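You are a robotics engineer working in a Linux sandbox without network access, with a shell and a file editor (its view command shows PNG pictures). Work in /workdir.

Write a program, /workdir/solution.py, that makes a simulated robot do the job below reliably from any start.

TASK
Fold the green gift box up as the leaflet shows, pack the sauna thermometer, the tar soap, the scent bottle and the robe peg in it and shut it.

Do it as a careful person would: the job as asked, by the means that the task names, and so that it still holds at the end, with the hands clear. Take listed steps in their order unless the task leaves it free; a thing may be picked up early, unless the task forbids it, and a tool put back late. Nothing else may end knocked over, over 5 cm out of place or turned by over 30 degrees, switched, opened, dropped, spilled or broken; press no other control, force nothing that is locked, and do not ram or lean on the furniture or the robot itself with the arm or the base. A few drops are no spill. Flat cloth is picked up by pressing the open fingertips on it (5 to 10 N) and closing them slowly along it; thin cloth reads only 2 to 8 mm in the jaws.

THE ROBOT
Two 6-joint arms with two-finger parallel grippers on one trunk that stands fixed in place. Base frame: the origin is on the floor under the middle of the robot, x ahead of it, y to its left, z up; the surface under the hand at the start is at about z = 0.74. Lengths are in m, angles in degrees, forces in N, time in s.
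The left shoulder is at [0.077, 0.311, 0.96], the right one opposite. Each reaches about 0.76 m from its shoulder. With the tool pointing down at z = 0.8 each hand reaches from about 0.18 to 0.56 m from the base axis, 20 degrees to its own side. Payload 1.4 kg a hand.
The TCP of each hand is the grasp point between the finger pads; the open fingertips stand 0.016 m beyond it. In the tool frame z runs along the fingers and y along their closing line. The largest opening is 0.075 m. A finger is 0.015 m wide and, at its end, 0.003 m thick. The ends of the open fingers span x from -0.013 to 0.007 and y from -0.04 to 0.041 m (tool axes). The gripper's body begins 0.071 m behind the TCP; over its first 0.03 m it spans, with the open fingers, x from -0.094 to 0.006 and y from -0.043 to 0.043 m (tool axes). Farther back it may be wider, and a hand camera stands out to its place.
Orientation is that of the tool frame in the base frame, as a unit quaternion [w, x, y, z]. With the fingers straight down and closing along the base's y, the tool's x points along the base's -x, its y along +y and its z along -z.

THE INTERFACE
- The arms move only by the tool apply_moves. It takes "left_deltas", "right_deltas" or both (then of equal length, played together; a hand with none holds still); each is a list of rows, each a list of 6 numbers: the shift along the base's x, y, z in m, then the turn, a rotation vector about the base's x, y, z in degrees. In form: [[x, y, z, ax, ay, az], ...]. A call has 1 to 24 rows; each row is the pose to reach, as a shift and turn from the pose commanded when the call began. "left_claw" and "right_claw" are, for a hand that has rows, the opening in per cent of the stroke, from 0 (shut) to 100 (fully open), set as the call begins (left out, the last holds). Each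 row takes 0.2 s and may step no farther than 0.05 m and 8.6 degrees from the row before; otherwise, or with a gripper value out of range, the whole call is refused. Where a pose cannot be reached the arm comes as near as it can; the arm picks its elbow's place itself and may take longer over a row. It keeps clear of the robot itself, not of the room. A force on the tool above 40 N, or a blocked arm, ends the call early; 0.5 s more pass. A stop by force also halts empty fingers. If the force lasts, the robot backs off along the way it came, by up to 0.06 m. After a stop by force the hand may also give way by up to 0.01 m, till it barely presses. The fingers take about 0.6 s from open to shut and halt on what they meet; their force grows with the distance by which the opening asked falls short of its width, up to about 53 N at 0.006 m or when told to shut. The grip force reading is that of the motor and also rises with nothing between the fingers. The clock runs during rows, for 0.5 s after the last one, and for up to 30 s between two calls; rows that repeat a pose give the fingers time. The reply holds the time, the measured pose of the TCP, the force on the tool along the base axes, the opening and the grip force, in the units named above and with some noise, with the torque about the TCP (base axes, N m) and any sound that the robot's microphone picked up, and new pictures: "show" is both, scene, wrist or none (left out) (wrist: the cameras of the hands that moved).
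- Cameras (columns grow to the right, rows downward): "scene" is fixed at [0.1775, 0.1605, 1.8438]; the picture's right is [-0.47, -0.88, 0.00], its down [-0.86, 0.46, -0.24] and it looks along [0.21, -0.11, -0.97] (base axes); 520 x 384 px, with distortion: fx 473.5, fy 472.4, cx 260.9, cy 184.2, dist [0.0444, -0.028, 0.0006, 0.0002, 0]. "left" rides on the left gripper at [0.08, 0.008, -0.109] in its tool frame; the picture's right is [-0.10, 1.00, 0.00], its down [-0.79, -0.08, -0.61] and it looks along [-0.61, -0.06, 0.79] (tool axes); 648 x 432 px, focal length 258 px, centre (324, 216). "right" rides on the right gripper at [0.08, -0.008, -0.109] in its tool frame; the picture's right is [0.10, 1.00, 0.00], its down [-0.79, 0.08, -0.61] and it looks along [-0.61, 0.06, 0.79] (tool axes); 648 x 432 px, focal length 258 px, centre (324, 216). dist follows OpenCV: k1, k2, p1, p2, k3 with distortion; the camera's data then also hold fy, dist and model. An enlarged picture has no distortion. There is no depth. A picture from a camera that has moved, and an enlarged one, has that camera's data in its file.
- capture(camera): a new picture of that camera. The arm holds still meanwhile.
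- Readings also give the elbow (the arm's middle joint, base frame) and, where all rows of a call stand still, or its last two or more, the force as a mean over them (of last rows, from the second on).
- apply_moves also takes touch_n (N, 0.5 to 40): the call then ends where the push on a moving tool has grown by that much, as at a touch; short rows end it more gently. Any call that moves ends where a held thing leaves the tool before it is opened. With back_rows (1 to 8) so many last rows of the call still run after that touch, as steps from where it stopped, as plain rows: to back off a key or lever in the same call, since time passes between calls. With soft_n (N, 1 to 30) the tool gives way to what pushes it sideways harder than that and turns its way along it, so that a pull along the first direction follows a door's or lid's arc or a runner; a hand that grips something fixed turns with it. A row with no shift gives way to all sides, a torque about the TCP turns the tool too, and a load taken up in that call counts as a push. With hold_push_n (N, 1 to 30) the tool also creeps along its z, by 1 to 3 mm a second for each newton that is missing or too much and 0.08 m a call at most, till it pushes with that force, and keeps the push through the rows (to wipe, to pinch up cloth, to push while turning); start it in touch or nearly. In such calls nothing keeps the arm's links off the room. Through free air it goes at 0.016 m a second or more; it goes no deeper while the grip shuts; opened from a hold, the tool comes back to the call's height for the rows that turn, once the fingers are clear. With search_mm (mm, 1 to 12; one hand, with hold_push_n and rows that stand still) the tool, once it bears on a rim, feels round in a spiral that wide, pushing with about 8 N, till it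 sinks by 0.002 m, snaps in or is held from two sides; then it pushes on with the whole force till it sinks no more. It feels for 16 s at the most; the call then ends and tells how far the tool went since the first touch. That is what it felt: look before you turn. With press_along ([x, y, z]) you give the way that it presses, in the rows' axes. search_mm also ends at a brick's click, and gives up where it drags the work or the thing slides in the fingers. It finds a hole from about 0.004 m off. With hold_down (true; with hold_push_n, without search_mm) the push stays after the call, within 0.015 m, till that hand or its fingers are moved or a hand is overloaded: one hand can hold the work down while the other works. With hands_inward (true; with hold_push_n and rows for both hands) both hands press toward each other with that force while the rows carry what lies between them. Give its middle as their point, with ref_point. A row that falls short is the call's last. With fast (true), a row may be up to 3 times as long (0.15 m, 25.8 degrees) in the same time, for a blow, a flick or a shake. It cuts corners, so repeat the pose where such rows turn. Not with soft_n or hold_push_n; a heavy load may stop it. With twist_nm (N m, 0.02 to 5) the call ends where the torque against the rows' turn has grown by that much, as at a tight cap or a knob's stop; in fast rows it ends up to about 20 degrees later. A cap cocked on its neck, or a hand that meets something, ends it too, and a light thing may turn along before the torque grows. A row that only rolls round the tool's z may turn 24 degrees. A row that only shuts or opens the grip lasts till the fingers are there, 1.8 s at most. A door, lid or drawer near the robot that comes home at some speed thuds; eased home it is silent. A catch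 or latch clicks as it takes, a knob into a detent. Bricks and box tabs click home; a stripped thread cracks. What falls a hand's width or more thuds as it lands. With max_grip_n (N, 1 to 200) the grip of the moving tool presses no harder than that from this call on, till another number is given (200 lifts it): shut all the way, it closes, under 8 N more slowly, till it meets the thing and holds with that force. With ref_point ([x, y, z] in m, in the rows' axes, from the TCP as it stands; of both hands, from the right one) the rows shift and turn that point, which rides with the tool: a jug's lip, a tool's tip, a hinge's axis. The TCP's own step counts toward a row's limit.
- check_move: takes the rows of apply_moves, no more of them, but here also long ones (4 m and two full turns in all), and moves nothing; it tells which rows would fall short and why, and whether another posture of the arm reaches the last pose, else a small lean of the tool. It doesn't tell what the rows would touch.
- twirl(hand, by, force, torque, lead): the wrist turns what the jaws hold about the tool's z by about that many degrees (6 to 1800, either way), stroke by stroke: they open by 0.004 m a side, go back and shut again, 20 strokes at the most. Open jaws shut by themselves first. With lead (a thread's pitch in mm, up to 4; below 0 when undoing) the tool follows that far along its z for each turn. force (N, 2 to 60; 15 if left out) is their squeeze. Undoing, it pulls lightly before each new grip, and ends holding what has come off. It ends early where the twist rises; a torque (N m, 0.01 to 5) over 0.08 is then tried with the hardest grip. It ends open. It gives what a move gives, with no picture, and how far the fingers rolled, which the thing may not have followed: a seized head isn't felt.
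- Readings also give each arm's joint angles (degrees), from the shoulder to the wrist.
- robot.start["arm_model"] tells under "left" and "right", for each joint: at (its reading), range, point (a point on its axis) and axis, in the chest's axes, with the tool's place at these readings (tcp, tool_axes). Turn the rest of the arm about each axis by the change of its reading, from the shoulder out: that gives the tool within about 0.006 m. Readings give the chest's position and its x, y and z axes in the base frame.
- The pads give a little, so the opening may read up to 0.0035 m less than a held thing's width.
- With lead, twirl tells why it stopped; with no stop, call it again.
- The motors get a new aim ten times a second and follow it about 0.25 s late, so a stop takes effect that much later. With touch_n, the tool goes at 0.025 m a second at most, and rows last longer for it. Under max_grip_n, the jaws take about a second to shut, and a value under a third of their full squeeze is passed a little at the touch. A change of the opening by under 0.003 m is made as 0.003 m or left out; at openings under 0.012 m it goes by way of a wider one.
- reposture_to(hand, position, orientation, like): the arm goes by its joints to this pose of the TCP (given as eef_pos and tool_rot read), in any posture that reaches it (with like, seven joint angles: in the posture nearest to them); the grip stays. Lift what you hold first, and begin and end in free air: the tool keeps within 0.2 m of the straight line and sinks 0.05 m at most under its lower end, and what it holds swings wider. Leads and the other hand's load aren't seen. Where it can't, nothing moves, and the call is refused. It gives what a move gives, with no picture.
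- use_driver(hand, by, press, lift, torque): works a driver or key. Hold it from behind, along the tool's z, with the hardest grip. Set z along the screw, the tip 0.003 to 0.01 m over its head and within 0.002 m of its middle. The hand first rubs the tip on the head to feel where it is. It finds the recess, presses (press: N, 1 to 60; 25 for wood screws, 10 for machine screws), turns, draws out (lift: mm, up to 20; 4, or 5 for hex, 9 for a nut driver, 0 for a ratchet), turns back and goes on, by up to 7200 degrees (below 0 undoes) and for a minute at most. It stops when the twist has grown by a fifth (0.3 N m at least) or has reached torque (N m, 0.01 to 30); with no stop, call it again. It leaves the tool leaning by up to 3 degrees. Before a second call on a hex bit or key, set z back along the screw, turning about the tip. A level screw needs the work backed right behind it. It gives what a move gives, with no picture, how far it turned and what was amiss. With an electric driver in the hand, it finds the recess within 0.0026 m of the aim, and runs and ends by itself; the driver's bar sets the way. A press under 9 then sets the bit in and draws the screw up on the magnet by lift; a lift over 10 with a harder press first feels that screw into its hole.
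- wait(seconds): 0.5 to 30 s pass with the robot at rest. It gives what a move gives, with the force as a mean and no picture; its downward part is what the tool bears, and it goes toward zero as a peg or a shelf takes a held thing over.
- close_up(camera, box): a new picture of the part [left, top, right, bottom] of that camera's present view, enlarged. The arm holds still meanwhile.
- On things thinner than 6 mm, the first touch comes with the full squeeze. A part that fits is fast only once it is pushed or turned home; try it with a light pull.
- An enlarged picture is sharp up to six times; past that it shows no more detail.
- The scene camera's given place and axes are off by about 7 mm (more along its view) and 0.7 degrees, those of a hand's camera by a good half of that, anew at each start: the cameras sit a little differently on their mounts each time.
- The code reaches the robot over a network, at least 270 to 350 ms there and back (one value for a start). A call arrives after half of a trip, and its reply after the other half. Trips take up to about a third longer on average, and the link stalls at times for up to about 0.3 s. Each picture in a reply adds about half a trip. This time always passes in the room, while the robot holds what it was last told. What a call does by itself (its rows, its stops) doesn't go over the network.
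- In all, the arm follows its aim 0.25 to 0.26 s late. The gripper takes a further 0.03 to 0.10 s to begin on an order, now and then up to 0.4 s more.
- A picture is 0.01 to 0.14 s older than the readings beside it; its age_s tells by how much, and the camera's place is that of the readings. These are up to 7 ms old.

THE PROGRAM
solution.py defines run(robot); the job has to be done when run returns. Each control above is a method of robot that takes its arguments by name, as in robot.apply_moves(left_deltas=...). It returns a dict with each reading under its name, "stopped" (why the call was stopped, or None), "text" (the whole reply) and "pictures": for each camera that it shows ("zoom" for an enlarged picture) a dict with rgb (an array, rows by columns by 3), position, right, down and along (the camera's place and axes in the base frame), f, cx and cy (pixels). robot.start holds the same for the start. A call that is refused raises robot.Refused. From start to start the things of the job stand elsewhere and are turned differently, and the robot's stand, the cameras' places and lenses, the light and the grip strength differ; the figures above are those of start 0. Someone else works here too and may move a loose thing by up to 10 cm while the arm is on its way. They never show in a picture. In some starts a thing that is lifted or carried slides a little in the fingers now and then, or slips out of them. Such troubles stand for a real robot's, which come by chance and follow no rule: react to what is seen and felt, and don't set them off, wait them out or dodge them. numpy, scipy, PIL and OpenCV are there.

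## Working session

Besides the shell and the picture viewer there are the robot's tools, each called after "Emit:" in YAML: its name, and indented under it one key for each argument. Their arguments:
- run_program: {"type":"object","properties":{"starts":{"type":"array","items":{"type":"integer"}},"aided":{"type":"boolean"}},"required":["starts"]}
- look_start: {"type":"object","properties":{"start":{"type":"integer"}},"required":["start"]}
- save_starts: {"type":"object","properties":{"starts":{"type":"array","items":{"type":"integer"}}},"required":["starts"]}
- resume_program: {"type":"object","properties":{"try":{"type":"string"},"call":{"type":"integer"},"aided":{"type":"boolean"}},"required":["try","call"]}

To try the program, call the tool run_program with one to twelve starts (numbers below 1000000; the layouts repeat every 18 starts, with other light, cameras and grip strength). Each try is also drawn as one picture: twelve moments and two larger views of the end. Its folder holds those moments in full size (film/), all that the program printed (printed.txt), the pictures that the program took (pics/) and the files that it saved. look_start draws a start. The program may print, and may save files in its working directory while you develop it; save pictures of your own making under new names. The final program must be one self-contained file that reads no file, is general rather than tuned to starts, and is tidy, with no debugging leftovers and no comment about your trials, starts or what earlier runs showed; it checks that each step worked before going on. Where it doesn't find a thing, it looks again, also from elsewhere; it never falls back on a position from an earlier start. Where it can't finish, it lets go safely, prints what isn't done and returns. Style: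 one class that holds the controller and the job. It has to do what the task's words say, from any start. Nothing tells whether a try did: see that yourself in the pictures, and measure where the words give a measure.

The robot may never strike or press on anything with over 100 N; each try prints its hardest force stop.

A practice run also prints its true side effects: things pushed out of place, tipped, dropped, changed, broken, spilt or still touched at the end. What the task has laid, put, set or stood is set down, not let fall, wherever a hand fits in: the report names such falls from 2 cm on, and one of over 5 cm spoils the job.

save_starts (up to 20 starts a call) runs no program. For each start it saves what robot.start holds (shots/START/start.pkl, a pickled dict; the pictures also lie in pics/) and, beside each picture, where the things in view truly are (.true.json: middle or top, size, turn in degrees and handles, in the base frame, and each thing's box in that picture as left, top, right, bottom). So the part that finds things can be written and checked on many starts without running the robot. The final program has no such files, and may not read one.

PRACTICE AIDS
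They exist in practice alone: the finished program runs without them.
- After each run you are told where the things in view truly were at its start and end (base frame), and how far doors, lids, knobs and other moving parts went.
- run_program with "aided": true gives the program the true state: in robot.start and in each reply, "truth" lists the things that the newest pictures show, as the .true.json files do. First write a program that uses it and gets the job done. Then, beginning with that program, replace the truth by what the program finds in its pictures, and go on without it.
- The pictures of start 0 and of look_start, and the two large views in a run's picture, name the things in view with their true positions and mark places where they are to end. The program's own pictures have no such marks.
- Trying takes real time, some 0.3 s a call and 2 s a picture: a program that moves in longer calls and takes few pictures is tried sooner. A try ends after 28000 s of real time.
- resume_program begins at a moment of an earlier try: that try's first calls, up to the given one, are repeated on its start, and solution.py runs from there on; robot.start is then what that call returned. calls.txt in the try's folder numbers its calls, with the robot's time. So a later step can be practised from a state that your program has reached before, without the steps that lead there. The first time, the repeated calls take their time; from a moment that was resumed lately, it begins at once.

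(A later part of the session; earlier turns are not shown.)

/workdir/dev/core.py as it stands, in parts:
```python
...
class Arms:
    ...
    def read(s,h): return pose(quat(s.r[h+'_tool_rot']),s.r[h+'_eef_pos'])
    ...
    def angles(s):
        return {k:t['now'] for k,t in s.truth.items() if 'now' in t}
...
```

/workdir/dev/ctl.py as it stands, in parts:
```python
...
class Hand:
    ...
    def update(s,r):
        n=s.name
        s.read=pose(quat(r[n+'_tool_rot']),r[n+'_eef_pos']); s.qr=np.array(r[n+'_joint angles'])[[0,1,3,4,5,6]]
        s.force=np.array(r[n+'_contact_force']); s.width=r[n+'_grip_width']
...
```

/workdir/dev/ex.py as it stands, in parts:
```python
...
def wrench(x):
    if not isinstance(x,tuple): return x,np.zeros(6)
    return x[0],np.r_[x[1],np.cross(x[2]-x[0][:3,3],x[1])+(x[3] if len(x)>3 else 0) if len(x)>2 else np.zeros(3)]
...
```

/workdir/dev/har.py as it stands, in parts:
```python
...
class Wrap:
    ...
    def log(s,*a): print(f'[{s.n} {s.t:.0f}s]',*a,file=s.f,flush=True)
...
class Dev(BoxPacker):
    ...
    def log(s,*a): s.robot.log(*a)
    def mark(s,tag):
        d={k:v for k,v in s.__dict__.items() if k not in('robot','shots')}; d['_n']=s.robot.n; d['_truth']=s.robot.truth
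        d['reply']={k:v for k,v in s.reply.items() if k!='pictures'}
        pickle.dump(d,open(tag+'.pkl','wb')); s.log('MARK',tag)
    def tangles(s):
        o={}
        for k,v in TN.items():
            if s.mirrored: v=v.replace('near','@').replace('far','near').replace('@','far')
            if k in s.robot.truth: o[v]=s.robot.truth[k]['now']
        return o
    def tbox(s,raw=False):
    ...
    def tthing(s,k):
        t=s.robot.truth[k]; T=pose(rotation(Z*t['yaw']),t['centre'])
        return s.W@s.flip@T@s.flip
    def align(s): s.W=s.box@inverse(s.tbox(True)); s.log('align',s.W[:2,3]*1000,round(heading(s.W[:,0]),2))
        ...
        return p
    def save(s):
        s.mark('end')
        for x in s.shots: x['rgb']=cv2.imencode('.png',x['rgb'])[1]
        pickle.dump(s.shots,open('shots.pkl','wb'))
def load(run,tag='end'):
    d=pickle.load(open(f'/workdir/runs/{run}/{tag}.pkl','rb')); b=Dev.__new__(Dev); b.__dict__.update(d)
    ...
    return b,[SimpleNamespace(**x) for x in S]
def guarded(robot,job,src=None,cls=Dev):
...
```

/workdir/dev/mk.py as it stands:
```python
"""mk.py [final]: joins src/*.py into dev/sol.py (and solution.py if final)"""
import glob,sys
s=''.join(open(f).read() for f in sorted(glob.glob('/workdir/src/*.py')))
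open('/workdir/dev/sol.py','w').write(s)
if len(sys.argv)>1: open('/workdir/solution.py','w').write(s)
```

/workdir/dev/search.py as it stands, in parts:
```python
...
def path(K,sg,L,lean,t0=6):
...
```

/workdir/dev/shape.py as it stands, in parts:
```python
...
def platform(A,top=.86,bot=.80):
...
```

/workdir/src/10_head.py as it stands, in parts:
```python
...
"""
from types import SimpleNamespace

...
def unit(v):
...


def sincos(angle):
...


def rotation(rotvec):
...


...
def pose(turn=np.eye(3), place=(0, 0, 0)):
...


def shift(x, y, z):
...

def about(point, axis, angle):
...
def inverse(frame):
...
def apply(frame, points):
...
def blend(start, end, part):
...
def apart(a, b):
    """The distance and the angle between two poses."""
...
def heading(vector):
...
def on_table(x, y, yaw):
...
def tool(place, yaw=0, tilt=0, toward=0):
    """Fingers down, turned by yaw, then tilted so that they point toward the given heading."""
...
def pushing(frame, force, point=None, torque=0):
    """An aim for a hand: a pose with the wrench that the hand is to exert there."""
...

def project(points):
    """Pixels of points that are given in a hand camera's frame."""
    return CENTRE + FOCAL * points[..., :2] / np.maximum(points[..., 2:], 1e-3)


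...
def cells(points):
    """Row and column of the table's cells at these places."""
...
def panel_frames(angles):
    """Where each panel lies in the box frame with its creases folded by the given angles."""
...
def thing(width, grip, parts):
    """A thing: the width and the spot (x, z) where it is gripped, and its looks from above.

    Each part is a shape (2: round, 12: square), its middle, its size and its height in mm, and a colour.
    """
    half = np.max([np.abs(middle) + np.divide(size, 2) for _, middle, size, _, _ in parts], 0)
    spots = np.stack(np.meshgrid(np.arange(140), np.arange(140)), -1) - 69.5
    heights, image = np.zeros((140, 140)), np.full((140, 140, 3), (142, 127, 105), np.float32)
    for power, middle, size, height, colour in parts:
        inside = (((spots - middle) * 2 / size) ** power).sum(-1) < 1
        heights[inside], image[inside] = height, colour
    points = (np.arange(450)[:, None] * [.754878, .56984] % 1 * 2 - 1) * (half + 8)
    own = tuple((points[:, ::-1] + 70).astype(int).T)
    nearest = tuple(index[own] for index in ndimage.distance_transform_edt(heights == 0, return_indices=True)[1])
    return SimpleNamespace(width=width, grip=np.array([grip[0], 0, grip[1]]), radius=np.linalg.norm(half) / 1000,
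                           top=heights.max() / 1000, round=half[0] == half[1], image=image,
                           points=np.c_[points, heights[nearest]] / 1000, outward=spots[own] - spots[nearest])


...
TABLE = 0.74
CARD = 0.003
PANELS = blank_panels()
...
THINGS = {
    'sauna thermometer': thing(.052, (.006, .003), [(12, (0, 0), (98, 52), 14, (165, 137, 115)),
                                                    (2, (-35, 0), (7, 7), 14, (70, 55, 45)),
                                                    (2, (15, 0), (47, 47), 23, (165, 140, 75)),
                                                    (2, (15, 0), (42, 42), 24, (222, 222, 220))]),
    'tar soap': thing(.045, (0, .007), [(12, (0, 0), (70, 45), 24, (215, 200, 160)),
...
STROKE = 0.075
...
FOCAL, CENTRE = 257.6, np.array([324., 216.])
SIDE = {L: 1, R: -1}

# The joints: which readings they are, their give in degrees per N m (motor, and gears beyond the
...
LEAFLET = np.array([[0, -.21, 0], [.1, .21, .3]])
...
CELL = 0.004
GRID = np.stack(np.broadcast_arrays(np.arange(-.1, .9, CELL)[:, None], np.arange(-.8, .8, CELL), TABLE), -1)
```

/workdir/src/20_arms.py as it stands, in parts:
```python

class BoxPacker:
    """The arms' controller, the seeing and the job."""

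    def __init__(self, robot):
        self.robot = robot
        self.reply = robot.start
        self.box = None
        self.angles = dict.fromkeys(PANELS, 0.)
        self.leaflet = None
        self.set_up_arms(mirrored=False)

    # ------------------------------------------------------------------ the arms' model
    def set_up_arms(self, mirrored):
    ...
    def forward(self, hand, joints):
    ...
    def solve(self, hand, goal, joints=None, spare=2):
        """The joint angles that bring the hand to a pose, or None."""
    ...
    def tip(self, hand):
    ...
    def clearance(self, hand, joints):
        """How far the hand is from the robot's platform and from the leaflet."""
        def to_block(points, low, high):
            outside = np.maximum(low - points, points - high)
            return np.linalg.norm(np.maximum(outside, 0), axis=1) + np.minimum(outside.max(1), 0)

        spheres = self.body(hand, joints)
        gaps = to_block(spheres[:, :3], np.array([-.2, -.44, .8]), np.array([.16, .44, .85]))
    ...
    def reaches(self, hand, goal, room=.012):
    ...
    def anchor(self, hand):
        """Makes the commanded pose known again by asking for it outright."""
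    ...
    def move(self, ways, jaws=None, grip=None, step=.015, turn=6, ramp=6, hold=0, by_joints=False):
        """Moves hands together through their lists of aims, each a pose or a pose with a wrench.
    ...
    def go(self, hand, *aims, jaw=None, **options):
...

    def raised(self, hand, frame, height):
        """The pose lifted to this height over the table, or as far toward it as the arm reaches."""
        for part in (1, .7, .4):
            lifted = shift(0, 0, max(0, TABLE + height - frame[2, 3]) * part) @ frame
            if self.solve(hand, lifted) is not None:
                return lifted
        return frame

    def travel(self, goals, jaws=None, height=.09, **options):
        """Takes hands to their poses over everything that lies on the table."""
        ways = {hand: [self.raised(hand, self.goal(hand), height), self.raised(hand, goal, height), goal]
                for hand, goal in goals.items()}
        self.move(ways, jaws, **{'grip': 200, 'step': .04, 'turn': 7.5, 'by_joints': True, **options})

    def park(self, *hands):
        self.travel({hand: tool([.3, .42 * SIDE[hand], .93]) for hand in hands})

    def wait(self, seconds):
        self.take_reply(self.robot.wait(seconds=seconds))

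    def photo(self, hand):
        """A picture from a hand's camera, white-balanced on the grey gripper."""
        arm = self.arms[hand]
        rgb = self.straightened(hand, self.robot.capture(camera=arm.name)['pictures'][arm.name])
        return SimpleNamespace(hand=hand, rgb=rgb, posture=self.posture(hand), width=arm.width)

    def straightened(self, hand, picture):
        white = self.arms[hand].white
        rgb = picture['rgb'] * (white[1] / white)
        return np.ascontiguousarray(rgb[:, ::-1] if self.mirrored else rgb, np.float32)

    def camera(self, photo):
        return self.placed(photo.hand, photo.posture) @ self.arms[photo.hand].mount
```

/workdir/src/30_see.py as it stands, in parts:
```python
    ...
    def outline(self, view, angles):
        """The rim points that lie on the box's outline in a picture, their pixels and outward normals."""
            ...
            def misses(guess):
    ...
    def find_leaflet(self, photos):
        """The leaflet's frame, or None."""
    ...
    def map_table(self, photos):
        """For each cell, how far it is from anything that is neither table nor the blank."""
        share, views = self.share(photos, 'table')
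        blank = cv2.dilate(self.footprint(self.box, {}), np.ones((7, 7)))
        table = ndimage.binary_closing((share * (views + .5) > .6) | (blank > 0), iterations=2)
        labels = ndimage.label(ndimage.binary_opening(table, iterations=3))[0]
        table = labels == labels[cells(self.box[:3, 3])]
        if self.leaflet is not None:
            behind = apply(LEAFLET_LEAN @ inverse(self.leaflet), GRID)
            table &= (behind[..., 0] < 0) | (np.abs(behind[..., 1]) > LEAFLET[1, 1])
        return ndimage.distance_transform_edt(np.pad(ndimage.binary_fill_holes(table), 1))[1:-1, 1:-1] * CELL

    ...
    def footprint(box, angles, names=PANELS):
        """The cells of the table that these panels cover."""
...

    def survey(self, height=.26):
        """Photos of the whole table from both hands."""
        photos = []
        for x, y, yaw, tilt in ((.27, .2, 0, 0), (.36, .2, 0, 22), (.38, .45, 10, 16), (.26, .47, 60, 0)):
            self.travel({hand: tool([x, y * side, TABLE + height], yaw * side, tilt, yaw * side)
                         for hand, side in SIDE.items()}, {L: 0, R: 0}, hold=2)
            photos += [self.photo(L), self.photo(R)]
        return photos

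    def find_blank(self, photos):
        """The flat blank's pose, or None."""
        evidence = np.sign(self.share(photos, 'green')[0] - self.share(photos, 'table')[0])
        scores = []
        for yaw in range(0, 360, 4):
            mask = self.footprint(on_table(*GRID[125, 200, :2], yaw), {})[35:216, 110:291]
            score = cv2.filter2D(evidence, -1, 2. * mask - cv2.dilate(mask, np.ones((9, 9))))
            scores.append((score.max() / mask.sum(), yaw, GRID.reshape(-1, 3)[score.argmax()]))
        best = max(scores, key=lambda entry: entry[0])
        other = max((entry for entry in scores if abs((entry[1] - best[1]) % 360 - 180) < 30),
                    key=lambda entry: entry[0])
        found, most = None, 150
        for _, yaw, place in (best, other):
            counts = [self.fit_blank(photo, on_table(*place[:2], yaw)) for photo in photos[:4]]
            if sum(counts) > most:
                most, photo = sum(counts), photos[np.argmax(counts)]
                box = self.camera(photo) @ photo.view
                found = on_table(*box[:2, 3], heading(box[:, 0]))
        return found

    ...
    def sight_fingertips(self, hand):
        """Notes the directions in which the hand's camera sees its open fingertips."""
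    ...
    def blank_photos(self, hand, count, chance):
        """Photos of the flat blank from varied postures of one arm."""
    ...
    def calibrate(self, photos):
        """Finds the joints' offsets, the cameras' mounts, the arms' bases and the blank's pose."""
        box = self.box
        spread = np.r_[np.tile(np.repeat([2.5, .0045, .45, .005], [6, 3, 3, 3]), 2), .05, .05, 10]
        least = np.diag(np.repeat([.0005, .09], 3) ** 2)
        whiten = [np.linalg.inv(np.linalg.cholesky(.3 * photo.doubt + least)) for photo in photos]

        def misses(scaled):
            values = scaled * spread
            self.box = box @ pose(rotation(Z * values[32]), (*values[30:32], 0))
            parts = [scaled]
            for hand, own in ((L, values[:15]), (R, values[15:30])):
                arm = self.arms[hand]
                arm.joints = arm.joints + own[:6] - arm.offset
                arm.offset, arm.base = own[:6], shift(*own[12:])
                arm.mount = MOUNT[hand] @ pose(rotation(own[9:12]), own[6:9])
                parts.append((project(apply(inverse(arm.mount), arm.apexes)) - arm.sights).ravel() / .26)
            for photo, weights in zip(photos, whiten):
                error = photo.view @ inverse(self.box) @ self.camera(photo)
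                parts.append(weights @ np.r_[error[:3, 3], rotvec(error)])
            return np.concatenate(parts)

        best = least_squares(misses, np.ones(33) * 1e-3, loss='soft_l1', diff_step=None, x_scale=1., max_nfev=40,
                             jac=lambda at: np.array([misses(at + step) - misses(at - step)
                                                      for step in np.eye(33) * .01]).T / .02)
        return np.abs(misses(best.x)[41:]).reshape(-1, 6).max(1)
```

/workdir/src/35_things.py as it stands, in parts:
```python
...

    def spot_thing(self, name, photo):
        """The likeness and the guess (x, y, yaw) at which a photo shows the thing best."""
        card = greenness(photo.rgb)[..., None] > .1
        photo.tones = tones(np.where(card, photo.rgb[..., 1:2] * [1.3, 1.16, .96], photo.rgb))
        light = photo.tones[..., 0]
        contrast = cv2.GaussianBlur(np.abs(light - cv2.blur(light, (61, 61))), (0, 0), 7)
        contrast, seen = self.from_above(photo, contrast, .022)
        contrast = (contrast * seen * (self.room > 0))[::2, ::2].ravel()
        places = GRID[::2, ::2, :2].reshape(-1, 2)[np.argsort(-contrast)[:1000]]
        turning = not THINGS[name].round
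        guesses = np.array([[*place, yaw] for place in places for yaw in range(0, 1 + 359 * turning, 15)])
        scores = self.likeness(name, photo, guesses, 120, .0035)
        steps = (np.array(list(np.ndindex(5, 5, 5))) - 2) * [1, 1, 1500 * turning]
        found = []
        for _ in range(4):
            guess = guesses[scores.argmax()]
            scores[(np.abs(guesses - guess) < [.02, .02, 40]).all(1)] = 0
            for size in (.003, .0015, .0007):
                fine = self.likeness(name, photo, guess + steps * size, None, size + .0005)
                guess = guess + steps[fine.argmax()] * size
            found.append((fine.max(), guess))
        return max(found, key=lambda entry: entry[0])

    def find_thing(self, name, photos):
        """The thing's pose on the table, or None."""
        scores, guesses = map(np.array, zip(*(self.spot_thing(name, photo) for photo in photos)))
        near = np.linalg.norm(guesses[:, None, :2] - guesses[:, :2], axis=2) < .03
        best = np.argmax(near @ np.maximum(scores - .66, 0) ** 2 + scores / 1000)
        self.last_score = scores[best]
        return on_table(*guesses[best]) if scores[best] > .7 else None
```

View /workdir/view/a.png

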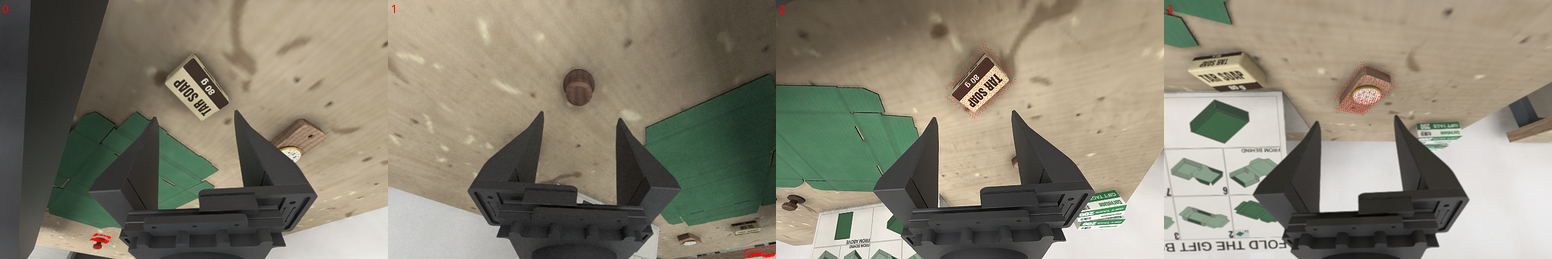

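```bash
cd /workdir; grep -n "def go" -A32 dev/ctl.py | cut -c1-200; cat runs/076_start0/printed.txt | cut -c1-130 | sed -n '18,48p'; cat runs/078_start0/printed.txt | cut -c1-150
```

```text
37:    def goal(s): return s.fk(s.q)
38-    def solve(s,T,q=None):
39-        q,e,er=s.kin.ik(pose(p=-s.shift)@T@inv(TIP),s.q if q is None else q)
40-        ok=e<.001 and er<.3 and ((q-s.off>s.kin.rng[:,0]+2)&(q-s.off<s.kin.rng[:,1]-2)).all()
41-        return q,ok
42-class Ctl:
43-    def __init__(s,robot,key=None):
44-        s.robot=robot; st=robot.start; s.truth={}; s.r=st
45-        if 'arm_model' not in st or key:
46-            st0=pickle.load(open(f'/workdir/shots/{key}/start.pkl','rb'))
47-        else: st0=st
48-        chest=pose(p=[0,0,.96])
49-        s.hands={h:Hand(h,st0['arm_model'][h],chest) for h in ('left','right')}
50-        s.L,s.R=s.hands['left'],s.hands['right']
51-        for h in s.hands.values():
52-            h.update(st); h.white=st0['pictures'][h.name]['rgb'][350:420,240:400].reshape(-1,3).mean(0)
53-        s.B=None; s.boxprior=np.array([.2,.2,.2])
54-        if key is not None and os.path.exists(f'/workdir/dev/cal_{key}.pkl'):
55-            c=pickle.load(open(f'/workdir/dev/cal_{key}.pkl','rb')); s.B=c['B']
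56-            for h in s.hands.values(): h.off,h.mount,h.shift=c[h.name]
57-        for h in s.hands.values(): h.resync()
58-        s.note(st)
59-    def note(s,r):
60-        for t in r.get('truth',[]) or []:
61-            s.truth[t['name'].replace('green gift box ','')]=t
62-    def box(s):
63-        b=s.truth['green gift box']
64-        return pose(rot(Z,b['yaw']),[b['centre'][0],b['centre'][1],0.74])
65-    def state(s):
66-        b=s.truth['green gift box']
67-        return f"box {b['centre']} {b['yaw']} tilt {b['tilt']} "+' '.join(f"{v}={s.truth[k]['now']:.0f}" for k,v in NAMES.items() if k in s.truth and abs(s.truth[k]['now'])>.5)
68-    def send(s,Q,ff=1,**kw):
69-        """Q: hand -> rows of true joint angles"""
--
98:    def go(s,left=None,right=None,step=0.03,turn=6,hold=0,joint=False,dF=3,**kw):
99-        ways={s.hands[h]:(w if isinstance(w,list) else [w]) for h,w in (('left',left),('right',right)) if w is not None}
100-        ways={h:[(x[0],np.r_[x[1],np.cross(x[2]-x[0][:3,3],x[1])+(x[3] if len(x)>3 else 0) if len(x)>2 else np.zeros(3)]) if isinstance(x,tuple) else (x,np.zeros(6)) for x in w] for h,w in ways.it
101-        Q={h:[] for h in ways}; q={h:h.q for h in ways}; F={h:h.F for h in ways}
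102-        for i in range(max(len(w) for w in ways.values())):
103-            A={h:h.fk(q[h]) for h in ways}; B={h:w[min(i,len(w)-1)][0] for h,w in ways.items()}; G={h:w[min(i,len(w)-1)][1] for h,w in ways.items()}
104-            W={h:rotvec(B[h][:3,:3]@A[h][:3,:3].T) for h in ways}
105-            m=max(1,*[int(np.ceil(max(np.linalg.norm(B[h][:3,3]-A[h][:3,3])/step,np.degrees(np.linalg.norm(W[h]))/turn,np.linalg.norm(G[h]-F[h])/dF)-1e-2)) for h in ways])
106-            if joint:
107-                q1={h:h.solve(B[h],h.kin.at if joint=='home' else q[h]) for h in ways}
108-                for h in ways:
109-                    if not q1[h][1]: raise RuntimeError(f'unreachable {h.name} {q1[h][0]}')
110-                while True:
111-                    P={h:[q[h]+(q1[h][0]-q[h])*k/m for k in range(m+1)] for h in ways}
112-                    Ts=[[h.kin.fk(x) for x in P[h]] for h in ways]
113-                    if all(np.linalg.norm(a[:3,3]-b[:3,3])<step*1.05 and np.degrees(np.linalg.norm(rotvec(a[:3,:3].T@b[:3,:3])))<turn*1.05 for T in Ts for a,b in zip(T,T[1:])): break
114-                    m+=1
115-                for h in ways: Q[h]+=[(P[h][k],F[h]+(G[h]-F[h])*k/m) for k in range(1,m+1)]; q[h]=P[h][-1]
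116-            else:
117-              for h in ways:
118-                for k in range(1,m+1):
119-                    T=pose(expm(W[h]*k/m)@A[h][:3,:3],A[h][:3,3]+(B[h][:3,3]-A[h][:3,3])*k/m)
120-                    q[h],ok=h.solve(T,q[h])
121-                    if not ok: raise RuntimeError(f'unreachable {h.name} {q[h]} {T[:3,3]}')
122-                    Q[h].append((q[h],F[h]+(G[h]-F[h])*k/m))
123-            F=G
124-        for h in ways: Q[h]+=[Q[h][-1]]*hold
125-        return s.send(Q,**kw)
126-    def move(s,h,way,claw=None,**kw):
127-        if claw is not None: kw[h.name+'_claw']=claw
128-        return s.go(**{h.name:way},**kw)
129-    def snap(s,cam):
130-        r=s.robot.capture(camera=cam); s.note(r); p=r['pictures'][cam]
shift err [-1.  1. -1.] 0.0094
box [0.35, 0.004, 0.741] 180.0 tilt 0 front=89 top=88 inner=92 flap=53 sideR=92 sideL=91 fearR=90 fearL=90 bearR=93 bearL=90 wingR
MARK ready 277 box [0.35, 0.004, 0.741] 180.0 tilt 0 front=89 top=88 inner=92 flap=53 sideR=92 sideL=91 fearR=90 fearL=90 bearR=93
e [-0. -3.  0.] F [ 4.  4. -1.] back=-0 lid=14 flap=76 wingL=101 wingR=96 box [0.35, 0.001, 0.743] 180.0 tilt 1 fr gap 136
e [-0. -2.  0.] F [ 0. -1.  2.] back=-0 lid=2 flap=80 wingL=101 wingR=96 box [0.35, 0.001, 0.742] 180.0 tilt 0 fr gap 243
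e [ 0. -1.  1.] F [ 1. -0. -2.] back=-0 lid=-0 flap=53 wingL=101 wingR=96 box [0.35, 0.001, 0.742] 180.0 tilt 0 fr gap 246
e [-2.  3.  2.] F [-2.  5. -0.] back=-0 lid=-0 flap=81 wingL=101 wingR=96 box [0.35, 0.009, 0.742] 180.0 tilt 0 fr gap 280
e [-1. -4. -0.] F [ 6.  5. -2.] back=68 lid=45 flap=53 wingL=101 wingR=96 box [0.35, 0.011, 0.741] 179.0 tilt 0 fr gap 61
e [ 0.  1. -1.] F [ 1. -1.  2.] back=68 lid=19 flap=53 wingL=101 wingR=96 box [0.35, 0.01, 0.741] 180.0 tilt 0 fro gap 256
e [ 3.  2. -2.] F [ 2. -1. 11.] back=68 lid=19 flap=53 wingL=101 wingR=96 box [0.35, 0.01, 0.741] 180.0 tilt 0 fro gap 304
e [ 1. -1. -2.] F [2. 3. 0.] back=90 lid=50 flap=53 wingL=101 wingR=96 box [0.35, 0.01, 0.741] 180.0 tilt 0 fro gap 62
MARK half 298 box [0.35, 0.01, 0.741] 180.0 tilt 0 front=89 top=87 inner=92 back=90 lid=50 flap=53 sideR=92 sideL=91 fearR=90 fear
e [3. 1. 1.] F [-0. -0. -2.] back=90 lid=50 flap=53 wingL=101 wingR=96 box [0.35, 0.013, 0.741] 180.0 tilt 0 fr gap 77
e [ 4.  0. -2.] F [3. 1. 0.] back=90 lid=50 flap=53 wingL=101 wingR=96 box [0.35, 0.013, 0.741] 180.0 tilt 0 fr gap 127
e [ 1.  2. -1.] F [0. 1. 3.] back=90 lid=70 flap=53 wingL=101 wingR=96 box [0.35, 0.027, 0.741] 180.0 tilt 0 fr gap 81
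MARK low 301 box [0.35, 0.027, 0.741] 180.0 tilt 0 front=89 top=87 inner=92 back=90 lid=70 flap=53 sideR=92 sideL=91 fearR=90 fear
e [  1.  -7. -13.] F [ 1. -4. -0.] back=87 lid=75 flap=82 wingL=101 wingR=96 box [0.349, 0.025, 0.741] -180.0 tilt 0  gap 64
box [0.35, 0.025, 0.741] -180.0 tilt 0 front=89 top=87 inner=92 back=91 lid=73 flap=88 sideR=92 sideL=91 fearR=90 fearL=90 bearR=9
e [-0. -1.  0.] F [ 0.  1. -2.] back=90 lid=84 flap=25 wingL=101 wingR=96 box [0.351, 0.036, 0.741] -179.0 tilt 0  gap 78
MARK tucked 306 box [0.351, 0.036, 0.741] -179.0 tilt 0 front=89 top=87 inner=92 back=90 lid=84 flap=25 sideR=92 sideL=91 fearR=90
e [ 1. 12.  3.] F [ 1.  5. 14.] back=90 lid=88 flap=5 wingL=101 wingR=96 box [0.351, 0.039, 0.741] -179.0 tilt 0  gap 70
MARK down 308 box [0.351, 0.039, 0.741] -179.0 tilt 0 front=89 top=87 inner=92 back=91 lid=88 flap=5 sideR=91 sideL=91 fearR=90 fe
e [-1.  3. -0.] F [ 4.  3. -1.] back=89 lid=79 flap=23 wingL=101 wingR=96 box [0.352, 0.05, 0.741] -180.0 tilt 0 f gap 64
e [-2. -1.  3.] F [-1. -1. -1.] back=86 lid=77 flap=28 wingL=101 wingR=96 box [0.353, 0.051, 0.741] -180.0 tilt 0  gap 83
box [0.353, 0.051, 0.741] -180.0 tilt 0 front=89 top=87 inner=92 back=86 lid=76 flap=28 sideR=91 sideL=91 fearR=90 fearL=90 bearR=
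e [-1. -3.  2.] F [-5. -2. -0.] back=90 lid=49 flap=52 wingL=101 wingR=96 box [0.35, 0.012, 0.741] 179.0 tilt 0 fr gap 66
e [-1. -5.  2.] F [ 0. -0.  4.] back=90 lid=49 flap=52 wingL=101 wingR=96 box [0.35, 0.012, 0.741] 179.0 tilt 0 fr gap 96
e [ 1.  0. -0.] F [-0.  1. -3.] back=90 lid=47 flap=52 wingL=101 wingR=96 box [0.35, 0.015, 0.741] 179.0 tilt 0 fr gap 104
e [-1.  1.  2.] F [5. 1. 1.] back=90 lid=47 flap=52 wingL=101 wingR=96 box [0.35, 0.015, 0.741] 179.0 tilt 0 fr gap 155
e [-0. -2. -1.] F [3. 1. 3.] back=90 lid=65 flap=52 wingL=101 wingR=96 box [0.35, 0.015, 0.741] 179.0 tilt 0 fr gap 149
MARK low 304 box [0.35, 0.015, 0.741] 179.0 tilt 0 front=89 top=87 inner=92 back=90 lid=65 flap=52 sideR=92 sideL=91 fearR=90 fearL=90 bearR=93 bearL=
e [0. 2. 0.] F [-0. -1.  2.] back=90 lid=65 flap=52 wingL=100 wingR=96 box [0.35, 0.015, 0.741] 179.0 tilt 0 fr gap 115
e [1. 3. 2.] F [-0. -5.  3.] back=90 lid=67 flap=78 wingL=100 wingR=96 box [0.349, 0.017, 0.741] 179.0 tilt 0 f gap 99
e [1. 3. 0.] F [-1. -7.  2.] back=88 lid=70 flap=126 wingL=100 wingR=96 box [0.349, 0.018, 0.741] 179.0 tilt 0 f gap 83
box [0.349, 0.027, 0.741] 180.0 tilt 0 front=89 top=87 inner=92 back=90 lid=74 flap=130 sideR=92 sideL=91 fearR=90 fearL=90 bearR=93 bearL=90 wingR=96
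box [0.347, 0.025, 0.741] 180.0 tilt 0 front=89 top=87 inner=92 back=88 lid=94 flap=130 sideR=92 sideL=91 fearR=90 fearL=90 bearR=90 bearL=90 wingR=96
MARK tucked 314 box [0.347, 0.025, 0.741] 180.0 tilt 0 front=89 top=87 inner=92 back=88 lid=94 flap=130 sideR=92 sideL=91 fearR=90 fearL=90 bearR=90 b
e [ 0.  3. -3.] F [ 2.  1. 20.] back=88 lid=95 flap=130 wingL=100 wingR=96 box [0.347, 0.024, 0.741] 180.0 tilt 0 f gap 171
MARK down 316 box [0.347, 0.024, 0.741] 180.0 tilt 0 front=89 top=87 inner=92 back=88 lid=95 flap=130 sideR=92 sideL=91 fearR=90 fearL=90 bearR=90 bea
e [-1.  1.  1.] F [-3. -3. -1.] back=88 lid=95 flap=130 wingL=100 wingR=96 box [0.347, 0.025, 0.741] 180.0 tilt 0 f gap 168
e [-1.  0.  1.] F [-1.  0. -1.] back=88 lid=95 flap=85 wingL=100 wingR=96 box [0.347, 0.025, 0.741] 180.0 tilt 0 f gap 168
box [0.347, 0.025, 0.741] 180.0 tilt 0 front=89 top=87 inner=92 back=88 lid=95 flap=85 sideR=92 sideL=91 fearR=90 fearL=90 bearR=90 bearL=90 wingR=96 
```

```bash
cd /workdir; python3 - <<'E'
s=open('src/10_head.py').read()
s=s.replace('''    points = (np.arange(450)''','''    gaps, nearest = ndimage.distance_transform_edt(heights == 0, return_indices=True)
    image *= 1 - .25 * (np.exp(-gaps / 6) * (gaps > 0))[..., None]
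    points = (np.arange(450)''').replace('''    nearest = tuple(index[own] for index in ndimage.distance_transform_edt(heights == 0, return_indices=True)[1])
''','''    nearest = tuple(index[own] for index in nearest)
''').replace("(142, 127, 105), np.float32","(160, 143, 118), np.float32")
s=s.replace('''def project(points):''','''def lifted(frame, height):
    return shift(0, 0, height) @ frame


def to_block(points, low, high):
    """How far points lie outside a block."""
    outside = np.maximum(low - points, points - high)
    return np.linalg.norm(np.maximum(outside, 0), axis=-1) + np.minimum(outside.max(-1), 0)


def project(points):''')
s=s.replace("SIDE = {L: 1, R: -1}\n","SIDE, OTHER = {L: 1, R: -1}, {L: R, R: L}\nSHOULDER = {hand: np.array([.06, .3 * side, TABLE]) for hand, side in SIDE.items()}\n")
s+='''

# Where the box lies for each part of the job (x, y, yaw), how it is folded then, and a spot (x, y)
# beside it that a hand needs.
SIDES_UP = {'near side': 92, 'far side': 92}
TRAY = {**SIDES_UP, 'front wall': 90, 'wall top': 90, 'inner wall': 90, 'near front ear': 90, 'far front ear': 90,
        'near back ear': 90, 'far back ear': 90}
STATIONS = {'far side': ((.371, .029, 185), {}, (-.162, -.045)),
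            'near side': ((.379, .046, 173), {'far side': 94, 'far front ear': -20, 'far back ear': -20}, (0, 0)),
            'tray': ((.378, .005, 180), SIDES_UP, (-.125, 0)),
            'far wing': ((.35, .2, 180), TRAY, (-.15, .2)),
            'near wing': ((.38, .23, 175), {**TRAY, 'far wing': 96}, (0, 0)),
            'lid': ((.35, 0, 180), {**TRAY, 'far wing': 96, 'near wing': 96}, (0, 0))}

# How each outer panel is folded: the station; the angles at which it may rest; the hand that nips it and
# the one that sweeps it over, each with its spot along the crease, its outer finger and its lean; that
# hand's roll and last push; and the other hand's spot, its pose (yaw, tilt, toward) and its force.
EDGES = {name: SimpleNamespace(**dict(zip(('station', 'rest', 'nip', 'sweep', 'roll', 'push', 'spot', 'hold', 'force'),
                                          recipe))) for name, recipe in {
    'far side': ('far side', (86, 94, 104), (L, -.045, 1, 0), (L, -.045, 1, -17), 8, 17, (.015, .015), (-62, 27, 80), 20),
    'near side': ('near side', (86, 94, 104), (R, .03, 1, 6), (L, -.01, -1, 10), 8, 17, (-.03, .01), (45, 29, 122), 20),
    'far wing': ('far wing', (95, 100, 125), (L, .2, 1, -8), (L, .198, 1, -17), 8, 6, (.019, .258), (-62, 27, 80), 20),
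    'near wing': ('near wing', (95, 100, 125), (R, .2, 1, 6), (L, .195, -1, 17), 8, 6, (-.04, .235), (35, 29, 122), 16),
    'flap': ('near wing', (44, 54, 70), (R, 0, -1, 0), (R, 0, -1, 0), 12, 4, (0, .185), (0, 35, -90), 18)}.items()}

# For each ear, the hand that folds it and that hand's pose on the way (ear's angle, yaw, tilt, toward).
EARS = {'near front ear': (L, [(-40, 50, 0, 0), (0, 66, 12, 0), (60, 70, 12, -50), (120, 70, 5, -90)]),
        'far front ear': (L, [(0, 20, 8, -50), (45, 50, 8, -70), (90, 80, 10, -60), (150, 85, 15, 0)]),
        'near back ear': (R, [(-40, -50, 0, 0), (0, -62, 12, 0), (60, -66, 12, 50), (120, -66, 5, 90)]),
        'far back ear': (R, [(0, -20, 8, 50), (45, -50, 8, 70), (90, -72, 10, 60), (150, -72, 15, 0)])}

# Where each thing lies in the box.
SLOTS = {'sauna thermometer': (-.049, .002), 'tar soap': (.012, .026), 'scent bottle': (.062, .002),
         'robe peg': (.012, -.037)}
'''
open('src/10_head.py','w').write(s)

s=open('src/20_arms.py').read()
s=s.replace('''        def to_block(points, low, high):
            outside = np.maximum(low - points, points - high)
            return np.linalg.norm(np.maximum(outside, 0), axis=1) + np.minimum(outside.max(1), 0)

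''','')
a=s.index("    def raised(self"); z=s.index("    def wait(self")
s=s[:a]+'''    def raised(self, hand, frame, height):
        """The pose lifted to this height over the table, or as far toward it as the arm reaches."""
        for part in (1, .7, .4):
            higher = lifted(frame, max(0, TABLE + height - frame[2, 3]) * part)
            if self.solve(hand, higher) is not None:
                return higher
        return frame

    def route(self, hand, goal, height):
        """Poses that lead a hand to its goal at a height, clear of the leaflet and the platform."""
        way = [self.raised(hand, end, height) for end in (self.goal(hand), goal)]
        first, last = (self.solve(hand, end) for end in way)
        if first is None or last is None:
            raise RuntimeError(f'a pose is out of the {self.arms[hand].name} hand\\'s reach')
        room = min(.03, self.clearance(hand, first), self.clearance(hand, last)) - .004
        for joints in np.linspace(first, last, 6)[1:-1]:
            stop = self.raised(hand, self.forward(hand, joints), height)
            inward = unit((SHOULDER[hand] - stop[:3, 3]) * [1, 1, 0])
            detours = (shift(*inward * far) @ stop for far in (0, .02, -.02, .04, -.04, .06, .08, .1, .13, .16))
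            way.insert(-1, next((detour for detour in detours if self.reaches(hand, detour, room)), stop))
        return way + [goal]

    def travel(self, goals, jaws=None, height=.09, **options):
        """Takes hands to their poses over everything that lies on the table."""
        self.move({hand: self.route(hand, goal, height) for hand, goal in goals.items()}, jaws,
                  **{'grip': 200, 'step': .04, 'turn': 7.5, 'by_joints': True, **options})

    @staticmethod
    def rest(hand):
        return tool([.3, .42 * SIDE[hand], .93])

    def park(self, *hands):
        self.travel({hand: self.rest(hand) for hand in hands})

    def let_go(self):
        """Opens both hands a little, lifts them and makes their poses known again."""
        for _ in range(3):
            try:
                for hand, arm in self.arms.items():
                    self.go(hand, self.goal(hand), jaw=arm.width + .02, grip=200, hold=1)
                    self.go(hand, self.raised(hand, self.goal(hand), .11), step=.02)
                    self.anchor(hand)
                return self.park(L, R)
            except RuntimeError:
                pass

'''+s[z:]
s=s.replace("        self.leaflet = None\n","        self.leaflet = None\n        self.things = {}\n")
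open('src/20_arms.py','w').write(s)

s=open('src/30_see.py').read()
a=s.index("    def survey(self"); z=s.index("    def find_blank")
s=s[:a]+'''    def survey(self, further=False):
        """Photos of the whole table from both hands; further ones are taken from elsewhere."""
        stops = (((.2, .5, 70, 0), (.14, .58, 70, 12), (.45, .52, 20, 25), (.42, .3, -10, 30), (.34, .14, -50, 10))
                 if further else ((.27, .2, 0, 0), (.36, .2, 0, 22), (.38, .45, 10, 16), (.26, .47, 60, 0)))
        photos = []
        for x, y, yaw, tilt in stops:
            goals = {hand: tool([x, y * side, TABLE + .26], yaw * side, tilt, yaw * side) for hand, side in SIDE.items()}
            goals = {hand: goal if self.reaches(hand, goal) else self.rest(hand) for hand, goal in goals.items()}
            self.travel(goals, {L: 0, R: 0}, hold=2)
            photos += [self.photo(L), self.photo(R)]
        return photos

'''+s[z:]
s=s.replace('''        best = least_squares(misses, np.ones(33) * 1e-3, loss='soft_l1', diff_step=None, x_scale=1., max_nfev=40,
                             jac=lambda at: np.array([misses(at + step) - misses(at - step)
                                                      for step in np.eye(33) * .01]).T / .02)
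''','''        def slopes(scaled):
            return np.array([misses(scaled + step) - misses(scaled - step) for step in np.eye(33) * .01]).T / .02

        best = least_squares(misses, np.zeros(33), slopes, loss='soft_l1', max_nfev=40)
''')
s+='''
    def observe(self):
        """Looks at the box with both hands and notes its pose and its creases' angles."""
        goals = {}
        for hand, y in ((L, -.14), (R, .27)):
            views = (self.over_box([0, y * part, .14], -yaw * SIDE[hand]) for part in (1, .8, 1.3) for yaw in (75, 45))
            goals[hand] = next((view for view in views if self.reaches(hand, view, .02)), self.rest(hand))
        self.travel(goals, {L: 0, R: 0}, hold=2)
        self.measure([self.photo(L), self.photo(R)])
'''
open('src/30_see.py','w').write(s)

s=open('src/35_things.py').read()
s=s.replace("def spot_thing(self, name, photo):","def spot_thing(self, name, photo, area):").replace('''        contrast = (contrast * seen * (self.room > 0))[::2, ::2].ravel()
''','''        sight = self.camera(photo)[:3, 3] - GRID
        contrast = (contrast * (seen & area & (sight[..., 2] > .48 * np.linalg.norm(sight, axis=2))))[::2, ::2].ravel()
        if not contrast.any():
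            return 0, np.zeros(3)
''').replace("[np.argsort(-contrast)[:1000]]","[np.argsort(-contrast)[:min(1000, np.count_nonzero(contrast))]]")
s=s.replace('''    def find_thing(self, name, photos):
        """The thing's pose on the table, or None."""
        scores, guesses = map(np.array, zip(*(self.spot_thing(name, photo) for photo in photos)))
''','''    def find_thing(self, name, photos, around=None):
        """The thing's pose on the table or around a place, or None."""
        area = self.room > 0 if around is None else np.linalg.norm(GRID - around, axis=2) < .14
        scores, guesses = map(np.array, zip(*(self.spot_thing(name, photo, area) for photo in photos)))
''').replace("scores[best] > .7 else","scores[best] > .68 else")
s+='''
    def search(self, names, photos=None):
        """Notes where these things lie; those that one survey doesn't show are sought in others."""
        photos = photos or self.survey()
        for further in (True, False, None):
            self.things.update({name: self.find_thing(name, photos) for name in names})
            names = [name for name in names if self.things[name] is None]
            if not names or further is None:
                break
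            photos = self.survey(further)
            self.overview += photos
            self.room = self.map_table(self.overview)
        if names:
            raise Unfinished(f'the {names[0]} is nowhere to be seen')
'''
open('src/35_things.py','w').write(s)
s=open('src/20_arms.py').read()
s=s.replace('''

class BoxPacker:''','''

class Unfinished(Exception):
    """A part of the job that can't be done."""


class BoxPacker:''')
open('src/20_arms.py','w').write(s)
s=open('src/30_see.py').read()
s=s.replace("blank = cv2.dilate(self.footprint(self.box, {}), np.ones((7, 7)))","blank = cv2.dilate(self.footprint(self.first_box, {}), np.ones((7, 7)))").replace("labels[cells(self.box[:3, 3])]","labels[cells(self.first_box[:3, 3])]")
open('src/30_see.py','w').write(s)
E
cat > src/40_handle.py <<'E'

    # ------------------------------------------------------------------ placing the box

    def over_box(self, place, yaw=0, tilt=0, toward=0):
        """A hand's pose at a place in the box frame; the turns count from the box's far side."""
        return self.box @ tool(place, yaw + 180, tilt, toward + 180)

    def plan_station(self, wish, angles, spot):
        """The pose nearest to the wish at which the box rests on the table and keeps off the leaflet."""
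        frames = panel_frames(angles)
        corners = np.vstack([[*spot, 0]] + [apply(frames[name], np.pad(panel.outline, ((0, 0), (0, 1))))
                                            for name, panel in PANELS.items()])
        props = [(x, y, 0) for x, y in ((.1, .08), (.1, -.08), (-.1, .08), (-.1, -.08), (0, .2), (0, -.17))]

        def cost(change):
            box = on_table(*np.add(wish, change))
            short = max(0, .022 - self.room[cells(apply(box, props))].min())
            if self.leaflet is not None:
                short += max(0, .006 - to_block(apply(inverse(self.leaflet) @ box, corners), *LEAFLET).min())
            return np.linalg.norm([*np.divide(change, (.01, .03, 4)), short / .002])

        changes = (np.array(list(np.ndindex(21, 17, 7))) - [14, 8, 3]) * [.005, .01, 3]
        return on_table(*np.add(wish, min(changes, key=cost)))

    def slide_box(self, target, press=10):
        """Slides the box toward a pose under the open fingertips of one hand."""
        spots = [(0, .01), (0, .2), (0, .105)][any(map(self.packed, THINGS)):]
        for part, spot, tilt, hand, yaw in product((1, .5, .25), spots, (0, 20), (L, R), (-30, 15, -75)):
            end = blend(self.box, target, part)
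            halfway = blend(self.box, end, .5)
            place = apply(halfway, [*spot, CARD + .007 * sincos(tilt)[0]])
            yaw = yaw * SIDE[hand] if not tilt else heading(place - SHOULDER[hand])
            touch = inverse(halfway) @ tool(place, yaw, tilt, yaw)
            if all(self.reaches(hand, box @ touch, .025) and self.room[cells((box @ touch)[:3, 3])] > .04
                   and apply(box, touch[:3, 3])[0] > .26 for box in (self.box, end)):
                break
        else:
            raise RuntimeError('no hand can slide the box')
        self.approach({hand: self.box @ touch}, {hand: STROKE})
        self.go(hand, lifted(self.box @ touch, .004), pushing(self.box @ touch, -Z * press), step=.02, ramp=5)
        touch, aim = inverse(self.box) @ self.tip(hand), end @ touch
        drag = .25 * press * unit(aim[:3, 3] - self.goal(hand)[:3, 3] + Z * 1e-3) * [1, 1, 0]
        self.go(hand, pushing(self.goal(hand), drag - Z * press), pushing(aim, drag - Z * press), step=.012, turn=3)
        self.box = self.tip(hand) @ inverse(touch)
        self.box = on_table(*self.box[:2, 3], heading(self.box[:, 0]))
        self.go(hand, pushing(aim, -Z * press), aim, lifted(aim, .07), step=.02, ramp=5)

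    def place_box(self, station):
        target = self.stations[station]
        self.achieve('the box is not where the hands can work on it', lambda: self.slide_box(target),
                     lambda: (np.array(apart(self.box, target)) < (.008, 3)).all())

    def approach(self, aims, jaws, height=.07):
        """Brings hands over their aims at the box; a hand with no aim goes aside."""
        self.travel({hand: self.raised(hand, aims[hand], height) if hand in aims else self.rest(hand)
                     for hand in SIDE}, jaws, hold=1)
        self.check_box(list(aims))

    # ------------------------------------------------------------------ handling the things

    def packed(self, name):
        x, y, _ = apply(inverse(self.box), self.things[name][:3, 3])
        return abs(x) < .1 and abs(y) < .08 and self.angles['inner wall'] > 60

    def free_room(self, name):
        """For each cell, how much room the thing would have there."""
        room = np.minimum(self.room, ndimage.distance_transform_edt(1 - self.footprint(self.box, self.angles)) * CELL)
        for other, place in self.things.items():
            if other != name:
                room = np.minimum(room, np.linalg.norm(GRID - place[:3, 3], axis=2) - THINGS[other].radius)
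        return room - THINGS[name].radius

    def plan_carry(self, name, targets, lift):
        """The best hand, its pose in the thing's frame and the thing's goal, or None."""
        model, place, plans = THINGS[name], self.things[name], []
        for tilt, yaw, hand in product((0, 15, 30), range(0, 360, 30 if model.round else 180), SIDE):
            def reachable(frame):
                return all(self.reaches(hand, lifted(frame @ grip, up)) for up in (0, lift))

            grip = tool(model.grip + Z * .007 * sincos(tilt)[0], yaw, tilt, yaw)
            if np.linalg.norm(place[:3, 3] - SHOULDER[hand]) < .62 and reachable(place):
                twist = np.abs(self.solve(hand, place @ grip) - self.arms[hand].home)[5] / 400
                for cost, spot, turn in targets(hand):
                    goal = pose(rotation(Z * (turn - yaw)), spot)
                    if reachable(goal):
                        plans.append((cost + tilt / 100 + twist, hand, grip, goal))
                        break
        return min(plans, key=lambda plan: plan[0])[1:] if plans else None

    def plan_pull(self, name):
        """The hand, and its pose on top of a thing that no hand can grip."""
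        top = apply(self.things[name], THINGS[name].grip * [2, 0, 0] + Z * THINGS[name].top)
        for tilt, hand, turn in product((20, 30, 40, 50, 0), SIDE, (0, -25, 25)):
            yaw = heading(top - SHOULDER[hand]) + turn
            touch = tool(top + Z * .005 * sincos(tilt)[0], yaw, tilt, yaw)
            if self.reaches(hand, touch) and self.reaches(hand, lifted(touch, .04)):
                return hand, inverse(self.things[name]) @ touch, None
        raise Unfinished(f'the {name} lies out of reach')

    def pull(self, name, hand, touch):
        """Draws a thing nearer under the shut fingertips."""
        start = self.things[name][:3, 3]
        room = self.free_room(name)

        def cost(end):
            squeeze = np.maximum(.01 - room[cells(np.linspace(start, end, 8)[2:])], 0)
            return abs(np.linalg.norm(end - SHOULDER[hand]) - .42) + 4 * squeeze.mean() + 4 * squeeze[-1]

        ends = [start + rotation(Z * turn) @ X * far for turn in range(0, 360, 15) for far in (.06, .1, .14, .18)]
        end = next(end for end in sorted(ends, key=cost) + [start] if self.reaches(hand, shift(*end - start) @ touch))
        aim, drag = shift(*end - start) @ touch, 1.5 * unit(end - start + Z * 1e-4)
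        self.go(hand, lifted(touch, .006), touch, pushing(touch, -4 * Z), jaw=0, ramp=2)
        self.go(hand, pushing(touch, drag - 4 * Z), pushing(aim, drag - 4 * Z), aim, lifted(aim, .04), step=.01)
        self.things[name] = shift(*end - start) @ self.things[name]

    def carry(self, name, hand, grip, goal, lift):
        model, arm = THINGS[name], self.arms[hand]
        start, end = self.things[name] @ grip, goal @ grip
        self.go(hand, lifted(start, .035), start, jaw=model.width + .026)
        self.go(hand, start, jaw=0, grip=25, hold=3)
        if abs(arm.width - model.width) > .007:
            raise RuntimeError(f'the {name} is not in the fingers')
        self.go(hand, lifted(start, lift))
        self.travel({hand: lifted(end, lift)}, height=end[2, 3] - TABLE + lift, grip=None, step=.025)
        self.things[name] = goal
        self.go(hand, lifted(end, .008), step=.012)
        self.go(hand, pushing(end, -2 * Z), step=.004, hold=1)
        self.go(hand, end, jaw=arm.width + .009, grip=200, hold=2)
        self.go(hand, lifted(end, .03), self.raised(hand, end, .08), step=.012)

    def bring(self, name, targets, lift):
        """Takes a thing to one of its targets, or draws it nearer; it is looked at before and after."""
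        for _ in range(4):
            place = self.things[name]
            hand, grip, goal = self.plan_carry(name, targets, lift) or self.plan_pull(name)
            self.travel({hand: self.raised(hand, place @ grip, .09), OTHER[hand]: self.rest(OTHER[hand])},
                        {hand: STROKE}, hold=2)
            self.look_at(name, hand)
            if (np.array(apart(place, self.things[name])) < (.02, 15)).all():
                break
        else:
            raise RuntimeError(f'the {name} is seen in another place each time')
        if goal is None:
            self.pull(name, hand, self.things[name] @ grip)
        else:
            self.carry(name, hand, grip, goal, lift)
        self.go(hand, self.raised(hand, self.goal(hand), .12), jaw=STROKE, hold=2)
        self.look_at(name, hand)

    def look_at(self, name, hand):
        """Notes where a thing lies that should be under a hand."""
        place = self.find_thing(name, [self.photo(hand)], self.things[name][:3, 3])
        if place is None:
            self.search([name])
        else:
            self.things[name] = place

    def clear_table(self):
        """Moves the things aside that lie where the box will be worked on."""
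        boxes = [(blend(self.box, self.stations['far side'], part), {}) for part in (.25, .5, .75)]
        boxes += [(self.stations[station], angles) for station, (_, angles, _) in STATIONS.items()]
        used = np.sum([self.footprint(box, angles) for box, angles in boxes], 0)
        aside = ndimage.distance_transform_edt(used == 0) * CELL

        def in_the_way(name):
            return aside[cells(self.things[name][:3, 3])] < THINGS[name].radius + .035

        def spots(name, hand):
            reach = np.linalg.norm(GRID - SHOULDER[hand], axis=2)
            cost = (np.linalg.norm(GRID - self.things[name][:3, 3], axis=2) / 4 + 3 * np.maximum(reach - .42, 0)
                    + 8 * np.maximum(.05 - self.free_room(name), 0) + 9 * (reach < .2) + 9 * (GRID[..., 0] < .24)
                    + 20 * np.maximum(THINGS[name].radius + .055 - aside, 0))[::5, ::5].ravel()
            places = GRID[::5, ::5].reshape(-1, 3)
            return [(cost[index], places[index], heading(places[index] - SHOULDER[hand]))
                    for index in np.argsort(cost)[:25]]

        for name in sorted(THINGS, key=lambda name: -aside[cells(self.things[name][:3, 3])]):
            self.achieve(f'the {name} is in the way', lambda: self.bring(name, cache(partial(spots, name)), .042),
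                         lambda: not in_the_way(name), look=False)

    def pack(self, name):
        def slot(hand):
            yaw = heading(-self.box[:, 0]) - (0 if THINGS[name].round else 90 * SIDE[hand])
            return [(0, apply(self.box, [*SLOTS[name], CARD]), yaw)]

        def done():
            place = inverse(self.box) @ self.things[name]
            askew = 0 if THINGS[name].round else abs(place[0, 0])
            return np.linalg.norm(place[:2, 3] - SLOTS[name]) < .014 and askew < .3

        self.achieve(f'the {name} is not packed', lambda: self.bring(name, slot, .066), done)
E
cat > src/50_fold.py <<'E'

    # ------------------------------------------------------------------ folding the outer panels

    def crease(self, name, along=0, finger=1, lean=0):
        """A crease on the table as a hand works at it: x points out over the flat panel and z up.

        finger is 1 if the finger on the tool's +y is the outer one; lean is about the closing line.
        """
        panel = PANELS[name]
        out = np.cross(Z, panel.axis)
        frame = pose(np.stack([out, np.cross(Z, out), Z], 1), panel.pivot * [1, 1, 0] + np.abs(panel.axis) * along)
        rim = PANELS['inner wall' if name == 'wall top' else name].outline
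        return SimpleNamespace(frame=self.box @ frame, finger=finger, lean=lean,
                               length=(rim @ out[:2]).max() - panel.pivot @ out)

    @staticmethod
    def pad(crease, side, out, up, width, roll, force=(0, 0), torque=0):
        """An aim that puts the outer (side 1) or inner (side -1) fingertip at a spot by a crease."""
        turn = rotation(Y * roll) @ rotation(X * crease.lean) @ np.stack([Y * crease.finger, X * crease.finger, -Z], 1)
        spot = [out, 0, up + .007 * abs(sincos(crease.lean)[0])]
        frame = crease.frame @ pose(turn, spot) @ shift(0, -side * crease.finger * width / 2, 0)
        return pushing(frame, crease.frame[:3, ::2] @ force, apply(crease.frame, spot), -crease.frame[:3, 1] * torque)

    def nip(self, name, hand, *where, inset=.018, press=22, roll=-26):
        """Lifts a flat panel's edge: one finger presses inside the crease and the hand rolls over it."""
        crease = self.crease(name, *where)
        span = inset + crease.length
        opening = min(STROKE, span + .008)

        def aim(width, roll, force=0, torque=0, up=CARD):
            return self.pad(crease, -1, -inset, up, width, roll, (0, -force), torque)

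        self.approach({hand: aim(opening, -5)[0]}, {hand: opening})
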